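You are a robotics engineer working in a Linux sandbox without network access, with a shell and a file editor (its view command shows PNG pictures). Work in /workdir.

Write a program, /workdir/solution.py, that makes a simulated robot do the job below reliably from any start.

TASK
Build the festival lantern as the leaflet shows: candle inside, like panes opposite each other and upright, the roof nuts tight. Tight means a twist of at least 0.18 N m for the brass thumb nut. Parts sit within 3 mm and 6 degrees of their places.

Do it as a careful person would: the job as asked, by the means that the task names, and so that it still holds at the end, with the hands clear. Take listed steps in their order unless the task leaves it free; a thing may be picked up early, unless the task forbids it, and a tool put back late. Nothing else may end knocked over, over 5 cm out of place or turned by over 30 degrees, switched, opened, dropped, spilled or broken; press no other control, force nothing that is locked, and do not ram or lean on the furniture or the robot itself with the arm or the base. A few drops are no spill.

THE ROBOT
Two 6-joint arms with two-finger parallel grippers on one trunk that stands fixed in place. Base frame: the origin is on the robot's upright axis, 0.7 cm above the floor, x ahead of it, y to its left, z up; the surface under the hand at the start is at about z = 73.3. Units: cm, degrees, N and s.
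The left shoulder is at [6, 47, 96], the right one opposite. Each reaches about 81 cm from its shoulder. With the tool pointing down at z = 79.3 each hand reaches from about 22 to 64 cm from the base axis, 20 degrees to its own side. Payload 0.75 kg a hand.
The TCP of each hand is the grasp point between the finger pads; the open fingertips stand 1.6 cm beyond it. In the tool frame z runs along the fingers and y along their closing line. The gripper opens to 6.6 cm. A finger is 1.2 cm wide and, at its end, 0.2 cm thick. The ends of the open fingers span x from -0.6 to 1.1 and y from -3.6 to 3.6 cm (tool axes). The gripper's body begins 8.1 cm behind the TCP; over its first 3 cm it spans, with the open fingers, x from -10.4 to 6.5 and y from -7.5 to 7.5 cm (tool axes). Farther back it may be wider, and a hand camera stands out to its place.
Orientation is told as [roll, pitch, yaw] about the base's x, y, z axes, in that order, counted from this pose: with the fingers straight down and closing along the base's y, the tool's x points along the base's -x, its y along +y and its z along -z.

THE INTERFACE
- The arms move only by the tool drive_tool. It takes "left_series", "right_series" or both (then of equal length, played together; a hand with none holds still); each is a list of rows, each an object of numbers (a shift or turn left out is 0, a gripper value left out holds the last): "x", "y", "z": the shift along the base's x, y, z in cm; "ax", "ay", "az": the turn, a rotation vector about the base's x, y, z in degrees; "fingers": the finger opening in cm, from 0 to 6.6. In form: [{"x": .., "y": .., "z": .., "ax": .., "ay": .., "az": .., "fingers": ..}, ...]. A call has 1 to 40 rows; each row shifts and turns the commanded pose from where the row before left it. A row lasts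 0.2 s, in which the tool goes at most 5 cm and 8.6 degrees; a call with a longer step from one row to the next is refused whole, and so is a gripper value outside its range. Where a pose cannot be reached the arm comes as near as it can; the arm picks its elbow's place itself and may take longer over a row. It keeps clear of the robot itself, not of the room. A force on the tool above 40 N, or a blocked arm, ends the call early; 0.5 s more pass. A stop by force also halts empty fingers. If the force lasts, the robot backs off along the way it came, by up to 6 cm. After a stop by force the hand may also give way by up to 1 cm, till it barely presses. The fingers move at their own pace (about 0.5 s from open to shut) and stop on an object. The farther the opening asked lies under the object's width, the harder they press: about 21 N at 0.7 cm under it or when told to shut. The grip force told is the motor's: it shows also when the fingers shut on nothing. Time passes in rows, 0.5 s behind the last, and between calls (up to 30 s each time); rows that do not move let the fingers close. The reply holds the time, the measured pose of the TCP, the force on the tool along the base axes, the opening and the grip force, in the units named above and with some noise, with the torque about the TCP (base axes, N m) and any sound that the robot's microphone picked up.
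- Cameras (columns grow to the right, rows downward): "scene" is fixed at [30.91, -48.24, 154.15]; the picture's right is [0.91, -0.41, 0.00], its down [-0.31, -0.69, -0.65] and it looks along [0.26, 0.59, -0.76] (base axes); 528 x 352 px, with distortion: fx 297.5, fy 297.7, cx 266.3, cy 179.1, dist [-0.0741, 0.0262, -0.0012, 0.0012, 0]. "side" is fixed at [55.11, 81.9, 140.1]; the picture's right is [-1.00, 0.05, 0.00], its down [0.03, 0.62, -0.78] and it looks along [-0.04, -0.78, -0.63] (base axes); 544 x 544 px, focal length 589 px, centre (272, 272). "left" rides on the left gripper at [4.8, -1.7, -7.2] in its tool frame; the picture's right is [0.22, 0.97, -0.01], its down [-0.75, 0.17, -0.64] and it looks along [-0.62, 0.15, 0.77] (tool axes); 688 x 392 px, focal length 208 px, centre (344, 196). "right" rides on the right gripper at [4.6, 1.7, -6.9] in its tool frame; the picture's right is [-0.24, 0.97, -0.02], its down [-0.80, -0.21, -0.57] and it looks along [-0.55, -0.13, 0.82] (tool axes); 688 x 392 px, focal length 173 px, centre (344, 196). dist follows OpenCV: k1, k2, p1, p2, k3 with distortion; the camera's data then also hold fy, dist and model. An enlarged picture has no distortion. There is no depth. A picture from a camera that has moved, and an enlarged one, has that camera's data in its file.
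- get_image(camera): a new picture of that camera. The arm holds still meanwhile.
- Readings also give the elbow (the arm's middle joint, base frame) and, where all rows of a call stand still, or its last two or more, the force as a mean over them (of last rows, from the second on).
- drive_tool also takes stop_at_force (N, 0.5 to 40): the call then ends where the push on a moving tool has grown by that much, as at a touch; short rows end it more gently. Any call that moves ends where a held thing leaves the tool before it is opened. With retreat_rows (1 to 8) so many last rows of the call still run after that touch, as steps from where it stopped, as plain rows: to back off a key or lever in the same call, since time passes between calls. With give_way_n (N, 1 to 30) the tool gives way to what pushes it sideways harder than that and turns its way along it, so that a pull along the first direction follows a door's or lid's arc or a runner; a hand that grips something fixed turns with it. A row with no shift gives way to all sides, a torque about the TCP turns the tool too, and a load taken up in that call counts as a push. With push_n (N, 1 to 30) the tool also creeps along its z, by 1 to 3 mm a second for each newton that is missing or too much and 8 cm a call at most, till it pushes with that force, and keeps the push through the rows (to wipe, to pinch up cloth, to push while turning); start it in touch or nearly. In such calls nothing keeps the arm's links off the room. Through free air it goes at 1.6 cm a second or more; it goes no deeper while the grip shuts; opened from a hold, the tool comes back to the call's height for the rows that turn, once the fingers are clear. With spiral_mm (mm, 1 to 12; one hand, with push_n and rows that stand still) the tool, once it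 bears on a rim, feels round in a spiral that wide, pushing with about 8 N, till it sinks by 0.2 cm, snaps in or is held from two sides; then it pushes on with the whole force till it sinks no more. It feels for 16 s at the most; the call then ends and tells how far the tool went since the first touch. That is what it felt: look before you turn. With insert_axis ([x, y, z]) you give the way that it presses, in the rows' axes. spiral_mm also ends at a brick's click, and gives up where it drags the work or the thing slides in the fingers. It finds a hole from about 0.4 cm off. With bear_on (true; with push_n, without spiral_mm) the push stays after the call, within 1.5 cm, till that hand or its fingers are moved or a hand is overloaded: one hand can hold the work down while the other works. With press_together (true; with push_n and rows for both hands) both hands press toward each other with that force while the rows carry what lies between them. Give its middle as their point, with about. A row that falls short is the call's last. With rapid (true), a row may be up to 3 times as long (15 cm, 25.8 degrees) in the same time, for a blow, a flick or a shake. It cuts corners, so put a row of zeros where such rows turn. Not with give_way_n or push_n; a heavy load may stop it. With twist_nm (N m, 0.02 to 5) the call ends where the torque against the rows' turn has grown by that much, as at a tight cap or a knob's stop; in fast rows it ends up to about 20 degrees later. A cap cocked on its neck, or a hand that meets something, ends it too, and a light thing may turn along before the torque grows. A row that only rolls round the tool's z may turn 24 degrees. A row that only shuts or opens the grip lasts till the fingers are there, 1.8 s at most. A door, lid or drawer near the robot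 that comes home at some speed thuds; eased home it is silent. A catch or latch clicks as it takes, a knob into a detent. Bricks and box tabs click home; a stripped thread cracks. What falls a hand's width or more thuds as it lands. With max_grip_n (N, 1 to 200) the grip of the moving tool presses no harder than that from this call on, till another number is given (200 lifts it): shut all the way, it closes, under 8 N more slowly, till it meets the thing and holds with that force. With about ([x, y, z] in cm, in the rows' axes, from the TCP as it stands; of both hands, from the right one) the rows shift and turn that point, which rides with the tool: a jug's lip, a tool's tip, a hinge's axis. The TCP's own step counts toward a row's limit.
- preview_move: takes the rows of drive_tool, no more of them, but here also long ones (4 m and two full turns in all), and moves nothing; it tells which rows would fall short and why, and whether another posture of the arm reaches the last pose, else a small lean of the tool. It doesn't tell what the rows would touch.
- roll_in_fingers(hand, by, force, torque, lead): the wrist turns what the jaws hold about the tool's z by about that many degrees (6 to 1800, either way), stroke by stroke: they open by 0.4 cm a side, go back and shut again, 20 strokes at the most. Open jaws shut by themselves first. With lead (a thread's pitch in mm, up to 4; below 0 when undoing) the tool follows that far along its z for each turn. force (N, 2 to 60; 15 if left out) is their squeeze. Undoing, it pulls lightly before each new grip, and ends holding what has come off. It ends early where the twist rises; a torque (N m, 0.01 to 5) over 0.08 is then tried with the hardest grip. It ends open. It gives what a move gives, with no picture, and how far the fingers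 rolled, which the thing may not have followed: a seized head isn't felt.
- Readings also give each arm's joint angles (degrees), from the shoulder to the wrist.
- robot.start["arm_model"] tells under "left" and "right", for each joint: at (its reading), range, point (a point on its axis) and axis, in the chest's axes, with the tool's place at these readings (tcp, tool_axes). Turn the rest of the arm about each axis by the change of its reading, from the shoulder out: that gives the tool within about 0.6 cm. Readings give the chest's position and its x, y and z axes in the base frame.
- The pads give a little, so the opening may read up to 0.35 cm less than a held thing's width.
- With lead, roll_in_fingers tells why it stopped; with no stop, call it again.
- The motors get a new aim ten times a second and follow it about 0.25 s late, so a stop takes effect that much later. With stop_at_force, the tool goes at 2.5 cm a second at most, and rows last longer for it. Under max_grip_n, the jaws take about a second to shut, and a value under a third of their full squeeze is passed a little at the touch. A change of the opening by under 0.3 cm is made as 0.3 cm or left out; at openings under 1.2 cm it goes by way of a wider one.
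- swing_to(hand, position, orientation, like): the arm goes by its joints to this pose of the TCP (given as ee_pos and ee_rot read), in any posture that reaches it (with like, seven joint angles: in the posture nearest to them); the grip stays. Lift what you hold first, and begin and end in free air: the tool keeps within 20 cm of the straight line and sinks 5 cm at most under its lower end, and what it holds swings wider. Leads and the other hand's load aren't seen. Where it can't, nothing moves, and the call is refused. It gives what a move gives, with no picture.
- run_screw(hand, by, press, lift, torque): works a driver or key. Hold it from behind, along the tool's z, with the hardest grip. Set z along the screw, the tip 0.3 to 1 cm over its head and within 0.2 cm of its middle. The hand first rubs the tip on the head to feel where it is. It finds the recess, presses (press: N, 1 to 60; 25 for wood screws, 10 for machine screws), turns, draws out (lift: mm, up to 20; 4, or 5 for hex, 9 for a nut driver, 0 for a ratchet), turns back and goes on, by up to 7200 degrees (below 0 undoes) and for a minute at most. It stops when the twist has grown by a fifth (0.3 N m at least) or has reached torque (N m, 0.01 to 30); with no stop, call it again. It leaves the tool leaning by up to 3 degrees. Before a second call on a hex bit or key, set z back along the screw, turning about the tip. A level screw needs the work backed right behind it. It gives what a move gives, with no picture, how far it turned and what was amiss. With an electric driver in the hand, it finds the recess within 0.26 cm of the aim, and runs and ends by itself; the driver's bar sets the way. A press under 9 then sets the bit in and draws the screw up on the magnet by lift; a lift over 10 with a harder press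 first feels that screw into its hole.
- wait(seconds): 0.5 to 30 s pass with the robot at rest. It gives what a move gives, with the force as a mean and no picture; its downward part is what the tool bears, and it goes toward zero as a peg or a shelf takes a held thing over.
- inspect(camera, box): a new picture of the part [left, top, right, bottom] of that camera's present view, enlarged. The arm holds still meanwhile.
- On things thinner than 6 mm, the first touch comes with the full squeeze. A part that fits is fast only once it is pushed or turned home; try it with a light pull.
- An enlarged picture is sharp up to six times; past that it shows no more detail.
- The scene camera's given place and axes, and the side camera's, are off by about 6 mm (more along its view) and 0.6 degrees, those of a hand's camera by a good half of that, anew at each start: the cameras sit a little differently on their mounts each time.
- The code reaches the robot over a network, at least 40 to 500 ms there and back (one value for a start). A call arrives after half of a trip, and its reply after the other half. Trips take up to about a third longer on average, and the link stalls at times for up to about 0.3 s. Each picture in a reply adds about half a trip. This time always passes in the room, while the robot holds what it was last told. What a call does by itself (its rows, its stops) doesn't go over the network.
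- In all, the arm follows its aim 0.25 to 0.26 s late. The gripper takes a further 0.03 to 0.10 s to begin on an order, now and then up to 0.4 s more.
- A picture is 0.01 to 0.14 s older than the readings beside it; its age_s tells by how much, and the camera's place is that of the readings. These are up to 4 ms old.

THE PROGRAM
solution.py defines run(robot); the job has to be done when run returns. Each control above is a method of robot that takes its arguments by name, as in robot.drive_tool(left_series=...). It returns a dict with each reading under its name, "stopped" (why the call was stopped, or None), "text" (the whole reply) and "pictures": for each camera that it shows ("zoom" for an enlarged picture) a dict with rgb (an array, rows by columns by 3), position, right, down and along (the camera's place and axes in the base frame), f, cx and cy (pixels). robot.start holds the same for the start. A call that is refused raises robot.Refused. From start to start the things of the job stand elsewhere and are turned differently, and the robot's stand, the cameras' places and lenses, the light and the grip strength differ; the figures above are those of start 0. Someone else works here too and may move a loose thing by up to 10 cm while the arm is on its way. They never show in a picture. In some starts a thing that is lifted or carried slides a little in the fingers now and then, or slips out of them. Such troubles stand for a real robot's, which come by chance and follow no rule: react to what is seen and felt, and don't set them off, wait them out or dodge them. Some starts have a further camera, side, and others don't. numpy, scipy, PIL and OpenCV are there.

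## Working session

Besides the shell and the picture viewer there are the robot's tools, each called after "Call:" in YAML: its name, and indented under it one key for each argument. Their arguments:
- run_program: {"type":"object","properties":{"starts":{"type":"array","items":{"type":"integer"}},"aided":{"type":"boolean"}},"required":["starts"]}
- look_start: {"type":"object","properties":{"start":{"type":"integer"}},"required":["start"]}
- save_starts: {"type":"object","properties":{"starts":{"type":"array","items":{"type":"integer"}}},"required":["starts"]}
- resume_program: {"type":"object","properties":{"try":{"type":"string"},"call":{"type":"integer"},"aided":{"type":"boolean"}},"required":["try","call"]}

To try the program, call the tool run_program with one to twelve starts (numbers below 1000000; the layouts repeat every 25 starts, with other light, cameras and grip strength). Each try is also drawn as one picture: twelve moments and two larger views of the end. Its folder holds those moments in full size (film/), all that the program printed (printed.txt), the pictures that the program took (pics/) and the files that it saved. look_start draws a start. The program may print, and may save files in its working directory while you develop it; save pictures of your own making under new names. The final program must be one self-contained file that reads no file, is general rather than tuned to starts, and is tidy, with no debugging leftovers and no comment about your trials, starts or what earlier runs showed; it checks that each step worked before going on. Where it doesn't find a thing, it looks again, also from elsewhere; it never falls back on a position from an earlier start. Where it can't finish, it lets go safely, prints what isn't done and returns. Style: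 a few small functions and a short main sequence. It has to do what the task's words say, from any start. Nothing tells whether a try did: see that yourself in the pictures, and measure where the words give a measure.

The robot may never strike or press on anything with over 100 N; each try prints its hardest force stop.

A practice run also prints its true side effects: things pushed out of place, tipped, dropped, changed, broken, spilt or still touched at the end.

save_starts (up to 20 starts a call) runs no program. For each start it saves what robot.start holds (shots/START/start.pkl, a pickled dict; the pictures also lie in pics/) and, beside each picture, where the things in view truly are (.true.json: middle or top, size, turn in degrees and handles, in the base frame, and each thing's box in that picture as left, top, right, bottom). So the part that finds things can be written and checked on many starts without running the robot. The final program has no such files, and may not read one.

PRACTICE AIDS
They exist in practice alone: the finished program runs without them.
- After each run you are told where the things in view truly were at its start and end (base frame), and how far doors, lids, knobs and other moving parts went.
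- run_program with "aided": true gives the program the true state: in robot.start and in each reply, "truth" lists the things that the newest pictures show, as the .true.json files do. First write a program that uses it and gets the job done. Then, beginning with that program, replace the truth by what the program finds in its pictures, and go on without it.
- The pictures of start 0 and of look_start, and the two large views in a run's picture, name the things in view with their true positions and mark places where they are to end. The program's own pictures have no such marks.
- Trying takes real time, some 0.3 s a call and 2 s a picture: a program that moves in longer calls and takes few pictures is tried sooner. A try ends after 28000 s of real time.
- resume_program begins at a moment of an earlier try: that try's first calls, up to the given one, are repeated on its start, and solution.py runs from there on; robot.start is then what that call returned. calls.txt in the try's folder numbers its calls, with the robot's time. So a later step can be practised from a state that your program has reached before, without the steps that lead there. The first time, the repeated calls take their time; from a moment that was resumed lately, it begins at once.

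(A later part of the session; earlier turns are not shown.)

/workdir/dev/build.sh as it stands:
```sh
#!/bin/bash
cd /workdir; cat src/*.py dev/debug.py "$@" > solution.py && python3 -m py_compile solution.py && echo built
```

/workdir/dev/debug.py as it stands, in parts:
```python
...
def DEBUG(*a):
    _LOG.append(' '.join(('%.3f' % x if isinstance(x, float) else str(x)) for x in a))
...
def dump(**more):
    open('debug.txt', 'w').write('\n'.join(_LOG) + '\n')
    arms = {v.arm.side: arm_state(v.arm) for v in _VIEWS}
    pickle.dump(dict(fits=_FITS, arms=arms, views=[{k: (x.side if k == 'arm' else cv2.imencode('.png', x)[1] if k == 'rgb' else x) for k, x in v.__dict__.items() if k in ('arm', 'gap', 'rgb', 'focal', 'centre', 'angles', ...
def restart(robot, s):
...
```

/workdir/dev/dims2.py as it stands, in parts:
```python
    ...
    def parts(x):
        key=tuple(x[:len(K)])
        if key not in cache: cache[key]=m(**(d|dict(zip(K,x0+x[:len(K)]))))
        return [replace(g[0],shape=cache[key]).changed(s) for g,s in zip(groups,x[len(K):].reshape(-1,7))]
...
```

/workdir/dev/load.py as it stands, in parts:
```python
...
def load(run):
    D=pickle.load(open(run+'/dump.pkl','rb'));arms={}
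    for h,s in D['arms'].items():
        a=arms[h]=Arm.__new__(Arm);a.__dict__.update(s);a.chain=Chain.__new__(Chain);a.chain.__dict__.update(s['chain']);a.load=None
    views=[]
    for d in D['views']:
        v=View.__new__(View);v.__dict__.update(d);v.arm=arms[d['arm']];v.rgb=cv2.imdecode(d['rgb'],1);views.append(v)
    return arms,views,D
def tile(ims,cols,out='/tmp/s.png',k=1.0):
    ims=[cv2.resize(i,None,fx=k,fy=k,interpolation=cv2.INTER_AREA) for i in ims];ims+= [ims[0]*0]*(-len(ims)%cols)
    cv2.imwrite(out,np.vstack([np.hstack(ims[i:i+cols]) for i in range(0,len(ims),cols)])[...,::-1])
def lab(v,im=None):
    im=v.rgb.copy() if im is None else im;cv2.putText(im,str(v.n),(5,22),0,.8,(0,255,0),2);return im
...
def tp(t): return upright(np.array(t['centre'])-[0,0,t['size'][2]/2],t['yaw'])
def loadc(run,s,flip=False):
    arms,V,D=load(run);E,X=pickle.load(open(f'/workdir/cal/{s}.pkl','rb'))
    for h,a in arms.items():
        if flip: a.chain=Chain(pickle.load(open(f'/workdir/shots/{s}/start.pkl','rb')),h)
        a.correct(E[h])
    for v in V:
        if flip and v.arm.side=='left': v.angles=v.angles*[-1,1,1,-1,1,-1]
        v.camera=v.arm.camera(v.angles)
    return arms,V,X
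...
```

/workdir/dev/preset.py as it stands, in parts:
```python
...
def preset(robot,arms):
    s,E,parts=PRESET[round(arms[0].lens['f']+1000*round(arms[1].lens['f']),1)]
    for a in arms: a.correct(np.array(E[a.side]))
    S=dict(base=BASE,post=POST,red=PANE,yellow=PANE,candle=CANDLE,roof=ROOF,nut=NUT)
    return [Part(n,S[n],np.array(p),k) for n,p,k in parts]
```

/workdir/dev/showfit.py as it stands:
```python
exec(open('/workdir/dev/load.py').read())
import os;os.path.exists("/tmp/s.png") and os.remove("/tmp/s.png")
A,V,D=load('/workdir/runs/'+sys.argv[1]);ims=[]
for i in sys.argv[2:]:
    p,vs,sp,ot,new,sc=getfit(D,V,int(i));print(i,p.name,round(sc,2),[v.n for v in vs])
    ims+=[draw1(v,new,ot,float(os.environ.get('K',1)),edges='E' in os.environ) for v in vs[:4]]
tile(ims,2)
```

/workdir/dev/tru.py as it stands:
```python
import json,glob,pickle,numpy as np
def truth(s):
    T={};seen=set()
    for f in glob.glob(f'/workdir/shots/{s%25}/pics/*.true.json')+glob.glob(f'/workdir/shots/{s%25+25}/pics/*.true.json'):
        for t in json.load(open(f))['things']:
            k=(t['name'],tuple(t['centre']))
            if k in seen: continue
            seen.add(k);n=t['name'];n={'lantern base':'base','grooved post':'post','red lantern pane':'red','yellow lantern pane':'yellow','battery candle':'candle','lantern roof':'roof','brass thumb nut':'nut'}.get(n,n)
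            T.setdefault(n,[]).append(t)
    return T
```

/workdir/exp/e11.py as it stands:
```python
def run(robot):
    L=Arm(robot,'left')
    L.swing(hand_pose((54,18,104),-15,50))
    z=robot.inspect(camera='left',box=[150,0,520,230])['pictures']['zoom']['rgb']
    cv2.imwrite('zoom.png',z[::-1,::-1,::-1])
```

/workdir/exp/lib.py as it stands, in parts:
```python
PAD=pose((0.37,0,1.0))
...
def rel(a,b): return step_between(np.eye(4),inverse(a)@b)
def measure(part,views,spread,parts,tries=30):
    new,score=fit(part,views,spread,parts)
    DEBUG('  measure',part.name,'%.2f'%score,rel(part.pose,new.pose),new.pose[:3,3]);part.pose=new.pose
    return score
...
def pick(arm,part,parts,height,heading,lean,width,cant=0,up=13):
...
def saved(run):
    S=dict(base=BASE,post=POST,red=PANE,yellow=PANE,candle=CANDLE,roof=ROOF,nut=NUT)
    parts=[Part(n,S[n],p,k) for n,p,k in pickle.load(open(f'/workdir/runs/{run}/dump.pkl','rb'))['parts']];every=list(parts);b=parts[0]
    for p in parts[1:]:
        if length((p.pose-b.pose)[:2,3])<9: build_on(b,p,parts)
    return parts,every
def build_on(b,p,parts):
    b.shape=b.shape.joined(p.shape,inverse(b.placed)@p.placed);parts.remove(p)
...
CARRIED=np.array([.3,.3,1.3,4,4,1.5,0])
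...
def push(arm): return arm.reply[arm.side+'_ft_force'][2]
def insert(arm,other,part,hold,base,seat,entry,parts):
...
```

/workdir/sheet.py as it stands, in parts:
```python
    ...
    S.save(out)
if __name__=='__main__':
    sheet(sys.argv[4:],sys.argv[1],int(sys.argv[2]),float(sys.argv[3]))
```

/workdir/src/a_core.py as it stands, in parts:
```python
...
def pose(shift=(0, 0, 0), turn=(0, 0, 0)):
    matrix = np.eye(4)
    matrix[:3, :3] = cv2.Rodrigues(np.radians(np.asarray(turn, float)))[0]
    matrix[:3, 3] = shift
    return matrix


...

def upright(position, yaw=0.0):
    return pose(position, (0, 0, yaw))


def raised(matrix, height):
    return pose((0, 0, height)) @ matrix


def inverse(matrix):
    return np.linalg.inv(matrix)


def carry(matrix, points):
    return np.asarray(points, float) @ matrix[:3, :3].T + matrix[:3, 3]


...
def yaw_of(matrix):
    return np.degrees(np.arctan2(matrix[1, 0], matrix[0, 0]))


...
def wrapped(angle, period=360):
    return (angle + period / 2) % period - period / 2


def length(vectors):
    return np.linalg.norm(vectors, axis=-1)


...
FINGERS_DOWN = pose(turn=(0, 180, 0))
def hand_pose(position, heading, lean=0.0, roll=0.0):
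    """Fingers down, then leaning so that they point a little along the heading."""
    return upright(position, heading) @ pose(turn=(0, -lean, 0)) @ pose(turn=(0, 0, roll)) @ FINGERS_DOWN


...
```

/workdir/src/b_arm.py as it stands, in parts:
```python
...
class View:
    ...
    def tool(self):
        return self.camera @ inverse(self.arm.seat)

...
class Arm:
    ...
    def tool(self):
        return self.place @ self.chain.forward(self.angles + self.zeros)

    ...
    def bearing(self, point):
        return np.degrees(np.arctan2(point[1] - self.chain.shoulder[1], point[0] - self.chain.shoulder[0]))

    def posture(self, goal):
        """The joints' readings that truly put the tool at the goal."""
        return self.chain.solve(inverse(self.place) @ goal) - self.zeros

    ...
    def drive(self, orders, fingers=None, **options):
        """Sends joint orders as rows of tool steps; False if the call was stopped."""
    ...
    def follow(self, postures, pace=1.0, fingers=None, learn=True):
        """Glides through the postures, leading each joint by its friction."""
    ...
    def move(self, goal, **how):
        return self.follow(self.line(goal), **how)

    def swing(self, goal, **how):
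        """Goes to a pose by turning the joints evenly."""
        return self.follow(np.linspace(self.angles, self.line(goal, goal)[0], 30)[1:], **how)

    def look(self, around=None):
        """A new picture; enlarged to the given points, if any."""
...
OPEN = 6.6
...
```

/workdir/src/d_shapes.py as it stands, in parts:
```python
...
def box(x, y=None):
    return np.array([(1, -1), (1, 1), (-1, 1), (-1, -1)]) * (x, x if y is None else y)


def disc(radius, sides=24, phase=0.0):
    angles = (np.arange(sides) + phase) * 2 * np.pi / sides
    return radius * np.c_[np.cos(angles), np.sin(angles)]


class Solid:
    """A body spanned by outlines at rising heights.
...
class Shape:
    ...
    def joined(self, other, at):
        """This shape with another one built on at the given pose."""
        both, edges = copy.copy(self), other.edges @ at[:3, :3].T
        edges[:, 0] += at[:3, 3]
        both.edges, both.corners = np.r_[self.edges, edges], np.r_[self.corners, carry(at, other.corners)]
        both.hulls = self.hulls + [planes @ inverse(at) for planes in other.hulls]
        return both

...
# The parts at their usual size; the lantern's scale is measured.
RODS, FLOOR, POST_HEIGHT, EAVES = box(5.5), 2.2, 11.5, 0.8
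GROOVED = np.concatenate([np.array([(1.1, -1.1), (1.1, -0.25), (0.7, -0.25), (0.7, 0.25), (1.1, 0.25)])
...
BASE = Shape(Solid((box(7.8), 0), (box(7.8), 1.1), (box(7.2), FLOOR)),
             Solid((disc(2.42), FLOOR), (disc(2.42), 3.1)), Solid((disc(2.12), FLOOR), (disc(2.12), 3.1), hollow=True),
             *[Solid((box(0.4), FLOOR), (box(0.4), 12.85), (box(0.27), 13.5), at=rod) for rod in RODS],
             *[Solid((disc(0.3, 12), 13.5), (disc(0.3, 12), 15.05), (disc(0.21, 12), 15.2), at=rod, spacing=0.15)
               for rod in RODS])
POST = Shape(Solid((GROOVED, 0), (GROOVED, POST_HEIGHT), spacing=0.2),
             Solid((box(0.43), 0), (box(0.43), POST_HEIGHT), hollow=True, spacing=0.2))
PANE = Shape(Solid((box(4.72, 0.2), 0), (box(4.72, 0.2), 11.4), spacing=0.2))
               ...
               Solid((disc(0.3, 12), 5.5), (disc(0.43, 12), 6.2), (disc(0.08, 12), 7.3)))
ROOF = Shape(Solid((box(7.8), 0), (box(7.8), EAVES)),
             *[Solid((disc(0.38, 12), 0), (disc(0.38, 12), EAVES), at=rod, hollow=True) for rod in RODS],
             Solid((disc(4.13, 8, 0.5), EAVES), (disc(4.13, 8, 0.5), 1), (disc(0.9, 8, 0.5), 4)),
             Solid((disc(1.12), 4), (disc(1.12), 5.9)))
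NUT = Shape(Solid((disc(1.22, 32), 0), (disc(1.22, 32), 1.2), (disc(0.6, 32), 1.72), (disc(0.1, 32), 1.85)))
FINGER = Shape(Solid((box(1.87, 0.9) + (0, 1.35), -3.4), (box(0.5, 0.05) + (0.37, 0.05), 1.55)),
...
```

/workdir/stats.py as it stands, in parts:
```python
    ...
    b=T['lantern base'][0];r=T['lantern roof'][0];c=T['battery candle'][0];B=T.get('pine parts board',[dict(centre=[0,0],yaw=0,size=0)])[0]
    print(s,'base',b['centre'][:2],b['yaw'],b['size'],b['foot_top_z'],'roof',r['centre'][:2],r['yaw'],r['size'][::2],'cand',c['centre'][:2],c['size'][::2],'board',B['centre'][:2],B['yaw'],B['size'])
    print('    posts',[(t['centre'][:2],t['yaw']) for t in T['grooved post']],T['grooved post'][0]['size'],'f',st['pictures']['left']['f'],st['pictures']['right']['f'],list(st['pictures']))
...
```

View /tmp/s.png

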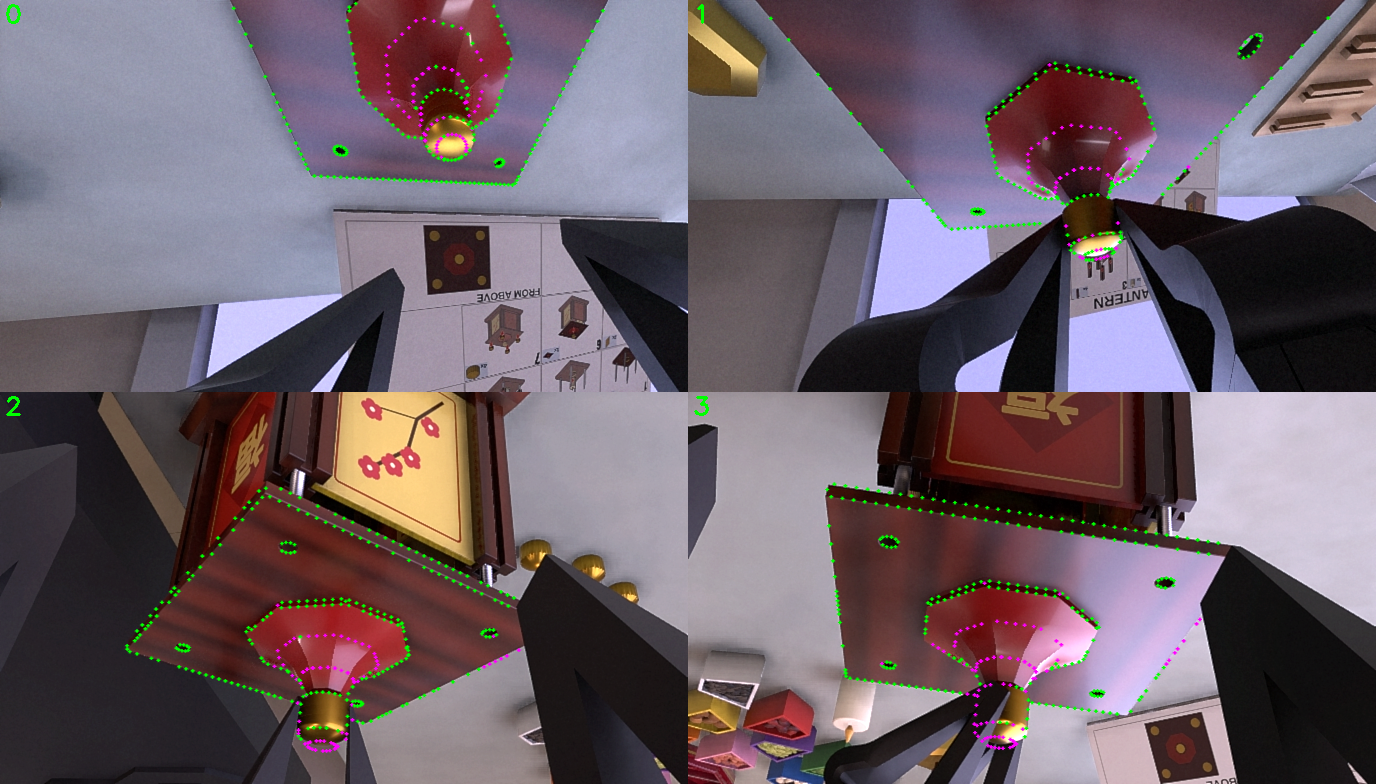

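```bash
cd /workdir; python3 - <<'E'
import re
s=open('src/d_shapes.py').read()
s=s.replace("box(5.5), 2.2, 11.5, 0.8","box(5.5), 2.2, 11.5, 0.6")
a=s.index("ROOF = ");b=s.index("NUT = ")
s=s[:a]+'''ROOF = Shape(Solid((box(7.8), 0), (box(7.8), EAVES)),
             *[Solid((disc(0.37, 12), 0), (disc(0.37, 12), EAVES), at=rod, hollow=True) for rod in RODS],
             Solid((disc(4.1, 8, 0.5), EAVES), (disc(4.1, 8, 0.5), 0.87)),
             Solid((disc(1.12), 3.85), (disc(1.12), 5.45), (disc(0.98), 5.75), (disc(0.6), 5.95), (disc(0.1), 6)))
'''+s[b:]
open('src/d_shapes.py','w').write(s)
E
cat > exp/e10.py <<'E'

def nominal(roof=False):
    S=BASE
    for r in RODS: S=S.joined(POST,pose((*r,FLOOR)))
    for a in(0,90,180,270): S=S.joined(PANE,upright((0,0,0),a)@pose((0,5.5,FLOOR)))
    return S.joined(ROOF,pose((0,0,13.7))) if roof else S
def watch(arm,*sets):
    V=[];c=sets[0].mean(0)
    G=[hand_pose(c,-h*arm.sign,22)@pose(-carry(arm.seat,(0,0,34))) for h in (50,115)]
    for g in sorted(G,key=lambda g:length((g-arm.tool)[:3,3])):
        if length((g-arm.tool)[:3,3])>1: arm.swing(g,fingers=OPEN)
        V+=[arm.look(p) for p in sets]
    return V
def sight(arm,other,part,hold,lantern,seat,entry,parts):
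    near=carry(lantern.pose@seat,np.r_[np.c_[disc(3),[entry-2]*24],part.shape.corners+[0,0,entry+1.5],part.shape.corners+[0,0,entry-2]])
    V=watch(other,np.r_[near,lantern.corners])
    lantern.pose=upright(lantern.pose[:3,3],yaw_of(lantern.pose))
    part.pose=arm.tool@hold;measure(lantern,V,np.array([.6,.6,.4,.2,.2,3,0]),parts);measure(part,V,CARRIED,parts,150)
    DEBUG('seen',rel(lantern.pose@seat@pose((0,0,entry)),part.pose),yaw_of(lantern.pose))
    return inverse(arm.tool)@part.pose
def run(robot):
  try:
    arms=L,R=restart(robot,22);preset(robot,arms);parts,every=saved('028_start22')
    base=parts[0];s=base.scale;base.shape=nominal()
    roof=[p for p in parts if p.shape is ROOF][0];roof.pose=upright((65.8,-9.8,74.1),-84)
    hold=pick(R,roof,parts,4.8*s,R.bearing(roof.pose[:3,3]),37,2.2,up=18)
    seats=[upright((0,0,13.7*s),a) for a in(0,90,180,270)]
    seat=min(seats,key=lambda S:abs(R.posture(base.pose@S@inverse(hold))[5]))
    insert(R,L,roof,hold,base,seat,1.5*s,parts)
    R.drive([R.order],fingers=4);R.move(raised(R.tool,6),pace=.5);roof.pose=base.pose@seat;build_on(base,roof,parts)
    R.move(pose((0,-12,0))@R.tool)
    nut=[p for p in parts if p.shape is NUT][1]
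    hold=pick(R,nut,parts,1.0*s,R.bearing(nut.pose[:3,3]),0,2.4,up=19)
    rod=min(RODS,key=lambda r:length(carry(base.placed,[*r,0])-R.chain.shoulder))
    seat=upright(np.r_[rod,14.3]*s,yaw_of(nut.pose)-yaw_of(base.pose)+30);entry=.9*s
    at=lambda z:base.pose@seat@pose((0,0,z))@inverse(hold)
    R.move(at(entry+3));R.move(at(entry+1.4),pace=.3);R.move(at(entry+.9),pace=.3)
    hold=sight(R,L,nut,hold,base,seat,entry,parts)
    for z in (.5,.25,0,-.2,-.4,-.6,-.8,-1):
        R.move(at(entry+z),pace=.2,learn=z>0);DEBUG('down',z,rel(at(entry)@hold,R.tool@hold),R.reply['right_ft_force'])
        if push(R)>5: break
    sight(R,L,nut,hold,base,seat,entry,parts)
  finally: dump(parts=[(p.name,p.pose,p.scale) for p in every],hold=hold)
E
dev/build.sh dev/preset.py exp/lib.py exp/e10.py
```

```text
built
```

Call:
resume_program:
  try: "028_start22"
  call: 331

```text
start 22: the program ran to its end; ended at 734 s after 61 calls; force stops 0; side effects: lantern nut1 is still touched; picture: runs/033_start22/film.png
truly, at the start (base frame, cm): lantern base middle [53.3, 9.3, 81.7], turned -73.0 degrees; grooved post middle [47.5, 41.1, 80.9], turned -21.0 degrees; grooved post middle [54.0, 43.2, 80.9], turned -75.0 degrees; grooved post middle [58.7, 47.5, 80.9], turned -137.0 degrees; grooved post middle [64.0, 46.7, 80.9], turned 120.0 degrees; red lantern pane middle [67.5, 36.6, 80.8], turned -71.0 degrees; yellow lantern pane middle [56.2, 32.7, 80.8], turned -71.0 degrees; red lantern pane middle [61.8, 34.6, 80.8], turned -71.0 degrees; yellow lantern pane middle [50.5, 30.8, 80.8], turned -71.0 degrees; battery candle middle [58.0, -32.9, 77.8], turned 113.0 degrees; lantern roof middle [67.6, -17.1, 77.1], turned -85.0 degrees; brass thumb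 nut middle [44.9, -10.6, 75.1], turned 105.0 degrees; brass thumb nut middle [52.7, -17.0, 75.1], turned 138.0 degrees; brass thumb nut middle [40.2, -13.2, 75.1], turned 111.0 degrees; brass thumb nut middle [49.3, -12.9, 75.1], turned 72.0 degrees; pine parts board middle [57.4, 37.9, 75.6], turned -71.0 degrees
truly, at the end (base frame, cm): lantern base middle [32.1, 5.8, 81.7], turned -42.0 degrees; grooved post middle [32.5, -2.0, 82.1], turned -43.0 degrees; grooved post middle [39.9, 6.1, 82.1], turned -132.0 degrees; grooved post middle [24.4, 5.4, 82.1], turned 137.0 degrees; grooved post middle [31.7, 13.5, 82.1], turned 47.0 degrees; red lantern pane middle [36.2, 2.1, 82.0], turned -132.0 degrees; yellow lantern pane middle [28.4, 1.7, 82.0], turned -42.0 degrees; red lantern pane middle [28.0, 9.4, 82.0], turned -132.0 degrees; yellow lantern pane middle [35.8, 9.8, 82.0], turned -42.0 degrees; battery candle middle [58.0, -32.9, 77.8], turned 113.0 degrees; lantern roof middle [32.2, 5.9, 90.8], turned -42.0 degrees; brass thumb nut middle [44.9, -10.6, 75.1], turned 105.0 degrees; brass thumb nut middle [32.5, -1.9, 89.9], turned 168.0 degrees; brass thumb nut middle [40.2, -13.2, 75.1], turned 111.0 degrees; brass thumb nut middle [49.3, -12.9, 75.1], turned 72.0 degrees
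```

```bash
cd /workdir; grep -v '^    \.' runs/033_start22/debug.txt | cut -c1-150; tail -1 runs/033_start22/calls.txt;  python3 - <<'E'
exec(open('/workdir/dev/load.py').read())
A,V,D=load('runs/033_start22');print([(v.n,v.arm.side,int(v.focal)) for v in V],len(D['fits']))
E
python3 dev/showfit.py 033_start22 2 4 5 7
```

```text
  measure roof 0.84 [-0.03 -0.01 -0.07 -0.25  0.14 -0.31] [65.79 -9.77 74.03]
at grasp [0.19 0.03 0.11 0.07 0.32 0.  ]
shut [ 0.17  0.05  0.19 -0.01 -0.1   0.1 ]
  measure roof 0.70 [-0.08  0.13  0.23  0.87  0.51  0.19] [65.35 -9.97 91.76]
  measure base 0.51 [ 0.08  0.12 -0.07  0.05  0.01  0.06] [32.08  6.47 74.22]
  measure roof 0.62 [-0.05  0.01 -0.07  0.22 -0.22 -0.02] [32.03  6.45 90.58]
seen [-0.02 -0.04  1.16  0.16  0.58 -0.4 ] -42.934
down 1.500 [-0.03  0.12  0.24  0.3   0.25 -0.32] [0.4, 0.2, -0.5]
down 1.200 [-0.08  0.04  0.23  0.16  0.31 -0.13] [-0.6, 0.8, -0.1]
down 0.825 [-0.07 -0.01  0.23  0.21  0.18 -0.  ] [-0.1, 1.0, -0.4]
down 0.356 [-0.14  0.05  0.25  0.2   0.2   0.14] [0.2, 0.8, 0.5]
down 0.056 [-0.11  0.02  0.19  0.18  0.22  0.28] [0.3, 1.7, 0.6]
down -0.244 [-0.05  0.09  0.18  0.3   0.27 -0.08] [1.3, 0.9, 0.0]
down -0.544 [-0.05  0.15  0.47  0.49  0.34 -0.16] [0.0, -0.6, 2.2]
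  measure nut 0.72 [ 0.02  0.07  0.02 -0.01  0.01  0.01] [ 52.43 -16.57  74.05]
at grasp [ 0.06  0.06  0.03 -0.16  0.25 -0.04]
shut [-0.17  0.03  0.05 -0.14 -0.34 -0.08]
  measure nut 0.71 [ 0.    0.02 -0.09  0.16  0.02  0.  ] [ 52.52 -16.7   92.98]
  measure base 0.50 [-0.01 -0.01 -0.08 -0.04  0.03 -0.05] [32.07  6.47 74.15]
  measure nut 0.34 [ 0.03  0.01 -0.03 -0.3  -0.23 -0.01] [32.29 -1.4  90.28]
seen [ 0.05  0.12  0.93 -0.25 -0.16 -0.18] -42.982
down 0.500 [-0.07 -0.1   0.65 -0.24  0.15  0.13] [-1.9, -2.6, -0.6]
down 0.250 [ 0.02  0.08  0.05  0.11 -0.08  0.17] [1.0, 1.4, 0.3]
down 0 [ 0.02  0.03  0.04 -0.09 -0.01  0.09] [-3.1, -4.0, -0.8]
down -0.200 [-0.01 -0.03 -0.28 -0.28  0.03  0.14] [0.8, 0.1, 1.9]
down -0.400 [-0.01 -0.04 -0.29 -0.38  0.06  0.15] [-1.0, -1.6, -0.1]
down -0.600 [-0.   -0.06 -0.39 -0.47  0.09  0.17] [0.5, 0.4, 0.9]
down -0.800 [-0.03 -0.03 -0.48 -0.28  0.03  0.06] [-4.0, -6.9, 2.9]
down -1 [-0.04 -0.06 -0.5  -0.57  0.12  0.09] [-0.7, 0.8, 12.7]
  measure base 0.48 [ 0.03  0.03 -0.02 -0.06  0.02  0.21] [32.11  6.48 74.13]
  measure nut 0.35 [ 0.03  0.   -0.01 -0.78 -0.14 -0.  ] [32.39 -1.24 88.84]
seen [ 0.05 -0.04 -0.49 -1.37 -0.02 -0.12] -42.772
392 733.9 s inspect
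[(0, 'right', 249), (1, 'right', 209), (2, 'left', 434), (3, 'left', 462), (4, 'right', 869), (5, 'right', 865), (6, 'left', 498), (7, 'left', 435), (8, 'left', 434), (9, 'left', 502)] 10
2 base 0.51 [2, 3]
4 nut 0.72 [4]
5 nut 0.71 [5]
7 nut 0.34 [6, 7]
```

View /tmp/s.png

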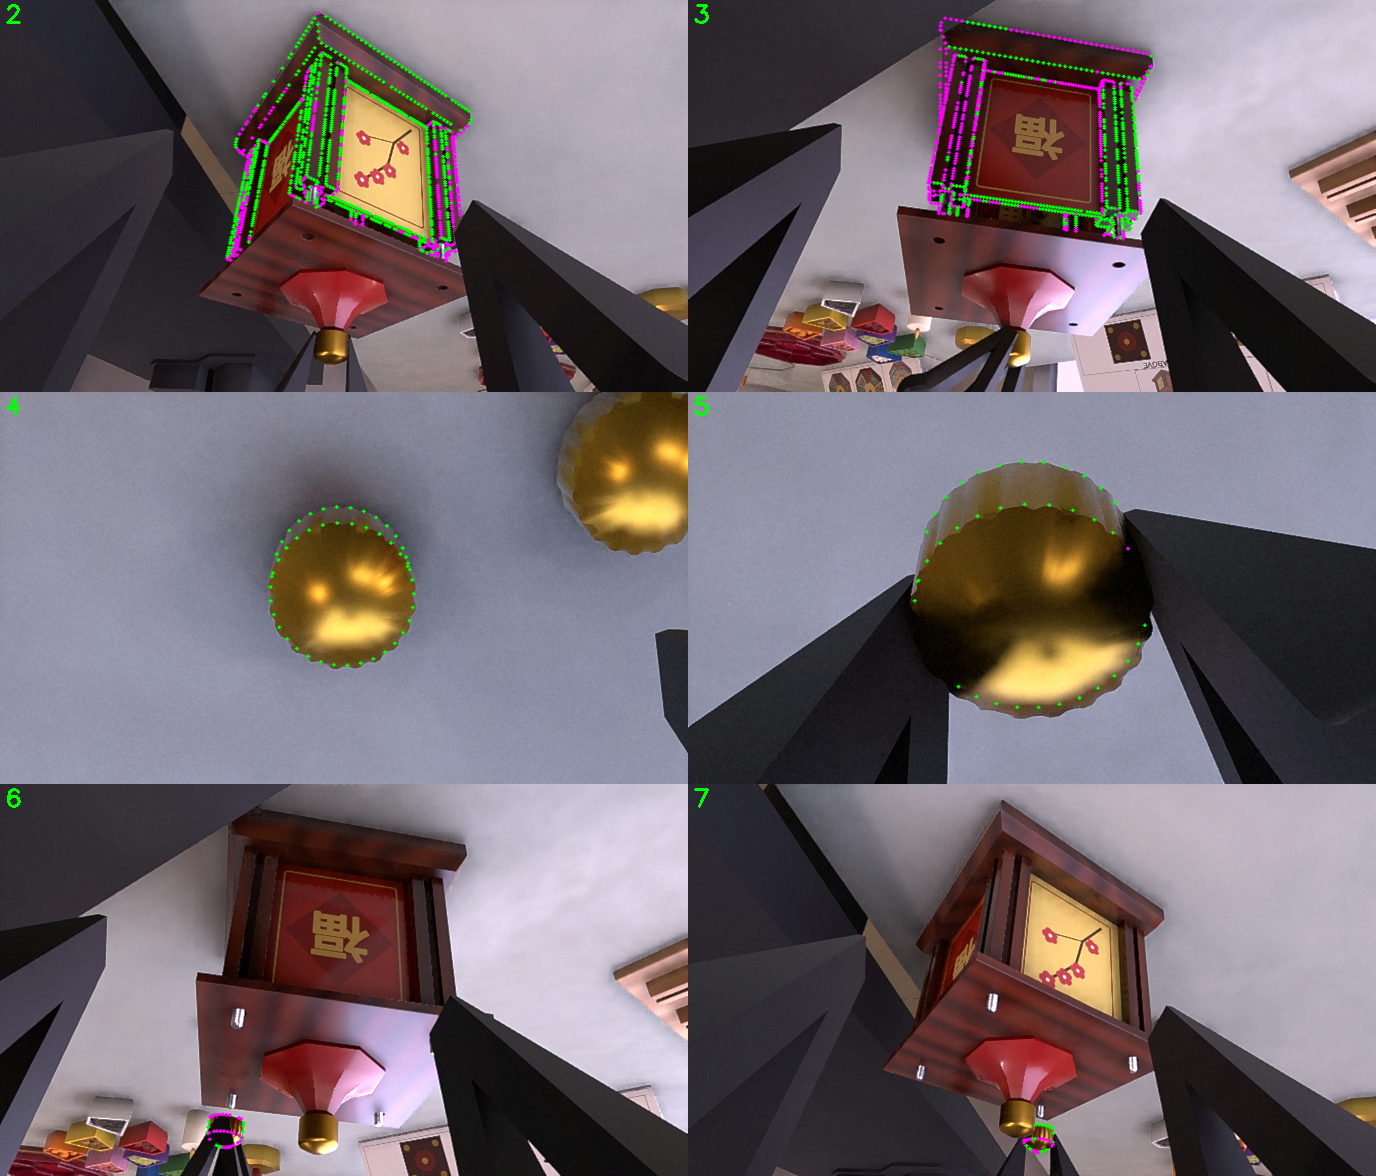

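```bash
cd /workdir; cat > exp/e12.py <<'E'

def run(robot):
  try:
    arms=L,R=restart(robot,22);preset(robot,arms);parts,every=saved('033_start22')
    hold=pickle.load(open('/workdir/runs/033_start22/dump.pkl','rb'))['hold']
    c=(R.tool@PAD)[:3,3];DEBUG(c,R.angles);b=R.bearing(c)
    at=lambda r:hand_pose(c,b+r)@inverse(PAD)
    r=wrapped(yaw_of(R.tool@FINGERS_DOWN)-b)
    def turn(r0,r1,**k): R.follow([R.posture(at(a)) for a in np.linspace(r0,r1,int(abs(r1-r0)/5)+2)[1:]],**k)
    done=False
    for stroke in range(6):
        while r>-160:
            r1=max(r-40,-160);turn(r,r1,learn=False);r=r1
            T=R.reply['right_wrist_torque'];DEBUG('r',r,(R.tool@PAD)[:3,3]-c,T,R.reply['right_ft_force'],(R.order-R.sag-R.angles)[5],R.gap)
            if abs(T[2])>.4: done=True;break
        R.look();L.look(np.r_[parts[0].corners,[c+3]])
        R.drive([R.order],fingers=4)
        if done: break
        turn(r,160);r=160;c[2]-=.1;R.move(at(r),pace=.3);R.look();R.drive([R.order],fingers=0)
    R.move(raised(R.tool,5));R.look()
  finally: dump()
E
dev/build.sh dev/preset.py exp/lib.py exp/e12.py
```

```text
built
```

Call:
resume_program:
  try: "033_start22"
  call: 392

```text
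start 22: the program ran to its end; ended at 1011 s after 99 calls; force stops 0; side effects: lantern nut1 is still touched; picture: runs/034_start22/film.png
truly, at the start (base frame, cm): lantern base middle [53.3, 9.3, 81.7], turned -73.0 degrees; grooved post middle [47.5, 41.1, 80.9], turned -21.0 degrees; grooved post middle [54.0, 43.2, 80.9], turned -75.0 degrees; grooved post middle [58.7, 47.5, 80.9], turned -137.0 degrees; grooved post middle [64.0, 46.7, 80.9], turned 120.0 degrees; red lantern pane middle [67.5, 36.6, 80.8], turned -71.0 degrees; yellow lantern pane middle [56.2, 32.7, 80.8], turned -71.0 degrees; red lantern pane middle [61.8, 34.6, 80.8], turned -71.0 degrees; yellow lantern pane middle [50.5, 30.8, 80.8], turned -71.0 degrees; battery candle middle [58.0, -32.9, 77.8], turned 113.0 degrees; lantern roof middle [67.6, -17.1, 77.1], turned -85.0 degrees; brass thumb nut middle [44.9, -10.6, 75.1], turned 105.0 degrees; brass thumb nut middle [52.7, -17.0, 75.1], turned 138.0 degrees; brass thumb nut middle [40.2, -13.2, 75.1], turned 111.0 degrees; brass thumb nut middle [49.3, -12.9, 75.1], turned 72.0 degrees; pine parts board middle [57.4, 37.9, 75.6], turned -71.0 degrees
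truly, at the end (base frame, cm): lantern base middle [31.8, 4.2, 83.4], turned -48.0 degrees; grooved post middle [31.5, -3.4, 85.1], turned -49.0 degrees; grooved post middle [39.6, 3.7, 83.0], turned -139.0 degrees; grooved post middle [24.1, 4.8, 84.5], turned 131.0 degrees; grooved post middle [32.3, 11.9, 82.4], turned 41.0 degrees; red lantern pane middle [35.5, 0.1, 84.0], turned -139.0 degrees; yellow lantern pane middle [27.7, 0.8, 84.8], turned -48.0 degrees; red lantern pane middle [28.1, 8.3, 83.5], turned -139.0 degrees; yellow lantern pane middle [35.9, 7.8, 82.7], turned -48.0 degrees; battery candle middle [58.0, -32.9, 77.8], turned 113.0 degrees; lantern roof middle [32.8, 5.8, 92.3], turned -49.0 degrees; brass thumb nut middle [44.9, -10.6, 75.1], turned 105.0 degrees; brass thumb nut middle [32.2, -2.2, 92.3], turned -128.0 degrees; brass thumb nut middle [40.2, -13.2, 75.1], turned 111.0 degrees; brass thumb nut middle [49.3, -12.9, 75.1], turned 72.0 degrees
```

```bash
cd /workdir; grep -v '^    \.' runs/034_start22/debug.txt | cut -c1-150; grep STOP runs/034_start22/debug.txt | cut -c1-300 | head -5; grep "\['" runs/034_start22/debug.txt | cut -c100-300 | head
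```

```text
[32.43 -1.25 89.98] [59.02 36.29 64.38  3.62 77.1  -1.49]
r -36.913 [ 0.07 -0.03 -0.01] [-0.14, 0.13, 0.05] [3.1, 3.7, 4.2] 0.359 2.340
r -76.913 [ 0.07 -0.07 -0.02] [0.12, 0.09, 0.07] [1.1, 0.0, 4.0] 0.753 2.340
r -116.913 [ 0.05 -0.11 -0.03] [0.2, -0.11, 0.04] [-1.4, -2.3, 2.8] 0.904 2.340
r -156.913 [-0.   -0.11 -0.05] [-0.18, 0.24, 0.07] [0.6, -1.0, 6.8] 0.514 2.340
r -160 [-0.01 -0.12 -0.05] [-0.15, 0.26, 0.07] [1.2, 1.2, 3.9] 0.054 2.340
r 120 [-0.09 -0.1  -0.3 ] [-0.04, 0.13, 0.07] [0.2, -2.2, -0.4] 0.537 2.390
r 80 [-0.06 -0.12 -0.32] [-0.04, 0.1, 0.03] [-1.4, -3.0, -0.1] 0.490 2.390
r 40 [-0.03 -0.15 -0.33] [0.02, 0.22, 0.04] [-1.5, -3.9, -0.6] 0.438 2.390
r 0 [ 0.04 -0.15 -0.32] [0.13, 0.19, 0.01] [0.0, -1.1, 0.3] 0.372 2.390
r -40 [ 0.07 -0.13 -0.35] [0.35, 0.05, 0.02] [1.9, 1.2, 0.0] 0.573 2.390
r -80 [ 0.06 -0.11 -0.36] [0.19, 0.04, 0.02] [2.5, 2.0, 0.1] 0.273 2.390
r -120 [ 0.07 -0.09 -0.35] [0.06, 0.08, 0.01] [1.1, 0.3, -0.2] 0.137 2.390
r -160 [ 0.1  -0.11 -0.37] [-0.01, 0.17, 0.01] [2.3, 2.9, -0.3] 0.619 2.390
r 120 [ 0.17 -0.2   0.02] [-0.04, 0.07, 0.03] [-1.0, -1.7, 0.3] 0.606 2.370
r 80 [ 0.15 -0.31  0.04] [-0.01, 0.14, 0.0] [-2.8, -5.5, -0.4] 0.557 2.370
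r 40 [ 0.15 -0.42  0.06] [0.1, -0.04, 0.04] [-3.3, -8.4, -0.2] 0.410 2.340
r 0 [ 0.09 -0.35  0.03] [-0.12, 0.22, 0.01] [-0.5, -1.5, 0.4] 0.518 2.340
r -40 [ 0.02 -0.24  0.02] [-0.06, 0.04, 0.02] [2.7, 1.5, -0.1] 0.485 2.340
r -80 [ 0.01 -0.07  0.  ] [-0.23, -0.03, 0.04] [3.8, 6.2, 1.3] 0.861 2.340
r -120 [0.1  0.06 0.  ] [-0.15, 0.07, 0.01] [4.0, 6.7, 0.3] 0.467 2.340
r -160 [ 0.26  0.08 -0.03] [-0.12, 0.19, 0.04] [6.8, 8.3, 1.3] 0.346 2.340
r 120 [ 0.16 -0.11  0.13] [-0.19, 0.13, 0.05] [0.8, 0.1, -0.5] 0.402 2.390
r 80 [ 0.11 -0.19  0.13] [-0.2, 0.2, 0.09] [0.5, -2.6, -0.2] 0.532 2.390
r 40 [ 0.09 -0.22  0.12] [-0.13, 0.16, 0.08] [-1.1, -2.0, -0.5] 0.259 2.390
r 0 [ 0.06 -0.2   0.13] [0.15, 0.06, 0.06] [-1.3, -3.3, -0.4] 0.587 2.390
r -40 [ 0.05 -0.17  0.1 ] [-0.2, 0.05, 0.05] [3.5, 3.9, 2.9] 0.524 2.390
r -80 [ 0.07 -0.15  0.08] [-0.26, 0.12, 0.05] [3.4, 3.5, 3.2] 0.291 2.390
r -120 [ 0.1  -0.12  0.06] [-0.22, 0.27, 0.04] [3.2, 5.3, 2.5] 0.235 2.390
r -160 [ 0.18 -0.11  0.06] [-0.11, 0.24, 0.04] [2.1, 2.0, 3.2] 0.387 2.390
r 120 [-0.01 -0.16 -0.06] [-0.06, -0.04, 0.06] [-1.2, -4.2, 0.3] 0.680 2.370
r 80 [-0.02 -0.21 -0.05] [0.22, -0.07, 0.05] [-3.8, -7.4, -0.1] 0.877 2.340
r 40 [-0.03 -0.22 -0.07] [-0.05, -0.08, 0.04] [-2.4, -3.5, -0.3] 0.737 2.340
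r 0 [ 0.02 -0.21 -0.04] [-0.08, 0.32, 0.07] [1.7, 2.0, 1.0] 0.345 2.340
r -40 [ 0.04 -0.18 -0.05] [-0.04, 0.16, 0.05] [1.5, 2.1, 0.8] 0.242 2.340
r -80 [ 0.08 -0.18 -0.07] [0.3, 0.0, 0.01] [0.6, -0.1, -0.4] 0.170 2.340
r -120 [ 0.12 -0.15 -0.08] [0.27, -0.12, 0.05] [1.6, 1.6, -0.7] 0.398 2.340
r -160 [ 0.11 -0.15 -0.07] [-0.06, 0.19, 0.01] [2.0, 3.9, 0.4] 0.293 2.340
r 120 [ 0.05 -0.17  0.07] [0.23, -0.15, 0.01] [-3.9, -5.1, -0.8] 0.893 2.390
r 80 [ 0.02 -0.18  0.04] [0.16, 0.09, 0.01] [-4.1, -7.0, -0.2] 0.537 2.390
r 40 [ 0.   -0.2   0.07] [0.16, -0.09, 0.01] [-4.3, -6.3, 0.0] 0.799 2.390
r 0 [-0.06 -0.19  0.05] [0.22, 0.16, 0.05] [-3.0, -5.2, -1.7] 0.291 2.390
r -40 [ 0.07 -0.14  0.05] [-0.15, 0.07, 0.0] [0.6, -0.2, 1.8] 0.298 2.390
r -80 [ 0.07 -0.1   0.06] [-0.06, 0.13, 0.03] [2.2, 5.1, 1.8] 0.571 2.390
r -120 [ 0.1  -0.07  0.03] [0.13, 0.05, 0.07] [0.7, 1.0, 0.3] 0.564 2.390
r -160 [ 0.13 -0.07 -0.01] [-0.13, 0.25, 0.04] [2.0, 3.2, 3.3] 0.600 2.390
```

```bash
cd /workdir; tail -6 runs/034_start22/calls.txt; python3 - <<'E'
exec(open('/workdir/dev/load.py').read())
A,V,D=load('runs/034_start22');print([(v.n,v.arm.side[0],int(v.focal)) for v in V])
tile([lab(v,cv2.convertScaleAbs(v.rgb,alpha=1.6)) for v in [V[2],V[17],V[1],V[16]]],2)
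E
```

```text
486 1005.4 s drive_tool
487 1006.9 s drive_tool
488 1007.1 s get_image
489 1008.4 s drive_tool
490 1010.4 s drive_tool
491 1010.6 s get_image
[(0, 'r', 174), (1, 'l', 490), (2, 'r', 174), (3, 'r', 174), (4, 'l', 490), (5, 'r', 174), (6, 'r', 174), (7, 'l', 493), (8, 'r', 174), (9, 'r', 174), (10, 'l', 495), (11, 'r', 174), (12, 'r', 174), (13, 'l', 496), (14, 'r', 174), (15, 'r', 174), (16, 'l', 499), (17, 'r', 174), (18, 'r', 174)]
```

View /tmp/s.png

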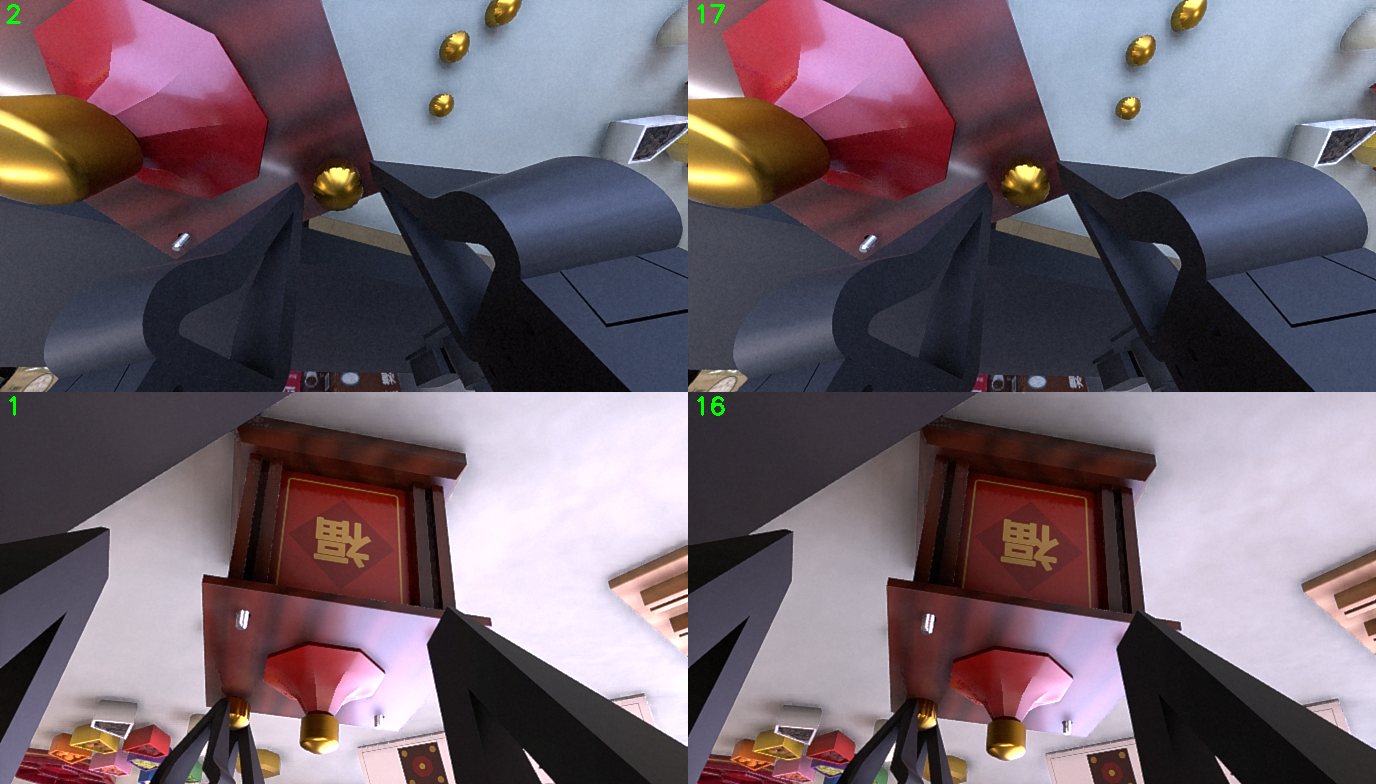

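```bash
cd /workdir; cat > exp/e12.py <<'E'

def run(robot):
  try:
    arms=L,R=restart(robot,22);preset(robot,arms);parts,every=saved('033_start22')
    c=(R.tool@PAD)[:3,3];DEBUG(c,R.angles);b=R.bearing(c)
    at=lambda r:hand_pose(c,b+r)@inverse(PAD)
    r=160
    def turn(r0,r1,**k): R.follow([R.posture(at(a)) for a in np.linspace(r0,r1,int(abs(r1-r0)/5)+2)[1:]],**k)
    done=0
    for stroke in range(4):
        R.drive([R.order],fingers=0)
        while r>-160 and done<14:
            r1=max(r-(4 if done else 12),-160);turn(r,r1,learn=False,pace=2);r=r1
            T=R.reply['right_wrist_torque']
            if abs(T[2])>.1 or done: done+=1;DEBUG('r',stroke,r,(R.tool@PAD)[:3,3]-c,T,R.reply['right_ft_force'],(R.order-R.sag-R.angles)[5],R.gap,R.reply['right_finger_force'])
        L.look(np.r_[parts[0].corners,[c+3]])
        R.drive([R.order],fingers=4)
        if done>=14: break
        turn(r,160,pace=1.2);r=160
    R.move(raised(R.tool,5));R.look()
  finally: dump()
E
dev/build.sh dev/preset.py exp/lib.py exp/e12.py
```

```text
built
```

Call:
resume_program:
  try: "034_start22"
  call: 488

```text
start 22: the program ran to its end; ended at 1070 s after 41 calls; force stops 0; side effects: none; picture: runs/035_start22/film.png
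truly, at the start (base frame, cm): lantern base middle [53.3, 9.3, 81.7], turned -73.0 degrees; grooved post middle [47.5, 41.1, 80.9], turned -21.0 degrees; grooved post middle [54.0, 43.2, 80.9], turned -75.0 degrees; grooved post middle [58.7, 47.5, 80.9], turned -137.0 degrees; grooved post middle [64.0, 46.7, 80.9], turned 120.0 degrees; red lantern pane middle [67.5, 36.6, 80.8], turned -71.0 degrees; yellow lantern pane middle [56.2, 32.7, 80.8], turned -71.0 degrees; red lantern pane middle [61.8, 34.6, 80.8], turned -71.0 degrees; yellow lantern pane middle [50.5, 30.8, 80.8], turned -71.0 degrees; battery candle middle [58.0, -32.9, 77.8], turned 113.0 degrees; lantern roof middle [67.6, -17.1, 77.1], turned -85.0 degrees; brass thumb nut middle [44.9, -10.6, 75.1], turned 105.0 degrees; brass thumb nut middle [52.7, -17.0, 75.1], turned 138.0 degrees; brass thumb nut middle [40.2, -13.2, 75.1], turned 111.0 degrees; brass thumb nut middle [49.3, -12.9, 75.1], turned 72.0 degrees; pine parts board middle [57.4, 37.9, 75.6], turned -71.0 degrees
truly, at the end (base frame, cm): lantern base middle [32.3, 5.8, 81.7], turned -42.0 degrees; grooved post middle [32.7, -1.9, 82.1], turned -43.0 degrees; grooved post middle [40.0, 6.2, 82.1], turned -132.0 degrees; grooved post middle [24.5, 5.4, 82.1], turned 138.0 degrees; grooved post middle [31.8, 13.5, 82.1], turned 48.0 degrees; red lantern pane middle [36.4, 2.1, 82.0], turned -132.0 degrees; yellow lantern pane middle [28.5, 1.7, 82.0], turned -42.0 degrees; red lantern pane middle [28.1, 9.4, 82.0], turned -132.0 degrees; yellow lantern pane middle [35.8, 9.9, 82.0], turned -42.0 degrees; battery candle middle [58.0, -32.9, 77.8], turned 113.0 degrees; lantern roof middle [32.3, 5.9, 90.8], turned -42.0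 degrees; brass thumb nut middle [44.9, -10.6, 75.1], turned 105.0 degrees; brass thumb nut middle [32.7, -1.9, 89.3], turned -21.0 degrees; brass thumb nut middle [40.2, -13.2, 75.1], turned 111.0 degrees; brass thumb nut middle [49.3, -12.9, 75.1], turned 72.0 degrees
```

```bash
cd /workdir; grep -v '^    \.' runs/035_start22/debug.txt | cut -c1-150; grep STOP runs/035_start22/debug.txt | cut -c1-300 | head -5; grep "\['" runs/035_start22/debug.txt | cut -c100-300 | head
```

```text
[32.51 -1.22 89.51] [  59.08   35.2    67.2     3.58   75.55 -158.48]
r 0 -68 [ 0.09 -0.05 -0.07] [0.21, -0.01, 0.11] [1.7, 0.8, -1.0] 0.939 2.340 29.600
r 0 -72 [ 0.08 -0.05 -0.07] [-0.11, 0.13, 0.09] [2.7, 3.1, 3.8] 0.486 2.340 30.200
r 0 -76 [ 0.08 -0.04 -0.07] [-0.09, -0.06, 0.12] [3.3, 4.0, 1.7] 0.800 2.340 29.700
r 0 -80 [ 0.11 -0.04 -0.08] [0.01, -0.09, 0.17] [2.3, 2.9, -0.3] 1.454 2.340 30.200
r 0 -84 [ 0.1  -0.03 -0.08] [-0.08, 0.12, 0.15] [4.2, 3.8, 3.3] 1.164 2.340 30.300
r 0 -88 [ 0.09 -0.02 -0.08] [-0.09, 0.12, 0.2] [2.3, 4.0, 3.9] 1.557 2.340 30.200
r 0 -92 [ 0.06 -0.03 -0.08] [0.01, -0.01, 0.26] [2.6, 4.5, -0.8] 2.046 2.340 30.500
r 0 -96 [ 0.06 -0.02 -0.08] [0.2, -0.05, 0.34] [1.0, 2.0, -0.7] 2.246 2.340 29.600
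r 0 -100 [ 0.03  0.01 -0.07] [0.09, -0.04, 0.35] [1.0, 1.9, 0.5] 2.471 2.340 30.100
r 0 -104 [ 0.04  0.04 -0.07] [-0.16, 0.07, 0.44] [3.2, 4.2, 2.6] 2.882 2.340 29.700
r 0 -108 [-0.03  0.1  -0.09] [-0.02, -0.04, 0.34] [3.7, 5.9, 0.3] 2.318 2.390 30.200
r 0 -112 [-0.02  0.11 -0.09] [0.03, 0.0, 0.25] [2.1, 2.4, -0.1] 1.630 2.390 30.200
r 0 -116 [-0.01  0.13 -0.1 ] [-0.16, 0.07, 0.2] [5.0, 7.9, 0.9] 1.384 2.390 30.700
r 0 -120 [ 0.05  0.08 -0.07] [0.0, 0.05, 0.17] [4.5, 7.1, 0.4] 0.914 2.390 29.800
```

```bash
cd /workdir; cat > dev/ortho.py <<'E'
exec(open('/workdir/dev/load.py').read())
K=3.0
def ortho(s):
    st=pickle.load(open(f'shots/{s}/start.pkl','rb'));T=truth(s);z=T['base'][0]['foot_top_z'][0];p=st['pictures']['scene']
    X,Y=np.meshgrid(85-np.arange(75*K)/K,60-np.arange(115*K)/K,indexing='ij');P=np.stack([X,Y,X*0+z],-1)-p['position']
    l=P@np.array([p['right'],p['down'],p['along']]).T;u=l[...,:2]/l[...,2:];r=(u**2).sum(-1,keepdims=True);d=p.get('dist',[0,0]);u=u*(1+d[0]*r+d[1]*r*r)*p['f']+[p['cx'],p['cy']]
    im=cv2.remap(p['rgb'],u.astype('f4'),None,cv2.INTER_LINEAR);im=cv2.convertScaleAbs(im,alpha=170/np.median(im))
    px=lambda x,y:(int((60-y)*K),int((85-x)*K))
    for n,L in T.items():
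        for t in L:
            c=carry(tp(t),np.c_[box(t['size'][0]/2,t['size'][1]/2),[0]*4]);cv2.polylines(im,[np.array([px(*q[:2]) for q in c])],True,(255,0,255) if n=='nut' else (0,0,255),1)
    for y in(47,-47): cv2.circle(im,px(6,y),int(58*K),(0,160,0),1)
    cv2.circle(im,px(30,5),int(11*K),(255,0,0),1);cv2.putText(im,str(s),(3,18),0,.6,(255,0,0),2)
    return im
if __name__=='__main__': tile([ortho(s) for s in range(25) if s!=22],4)
E
python3 dev/ortho.py
```

```text
(no output)
```

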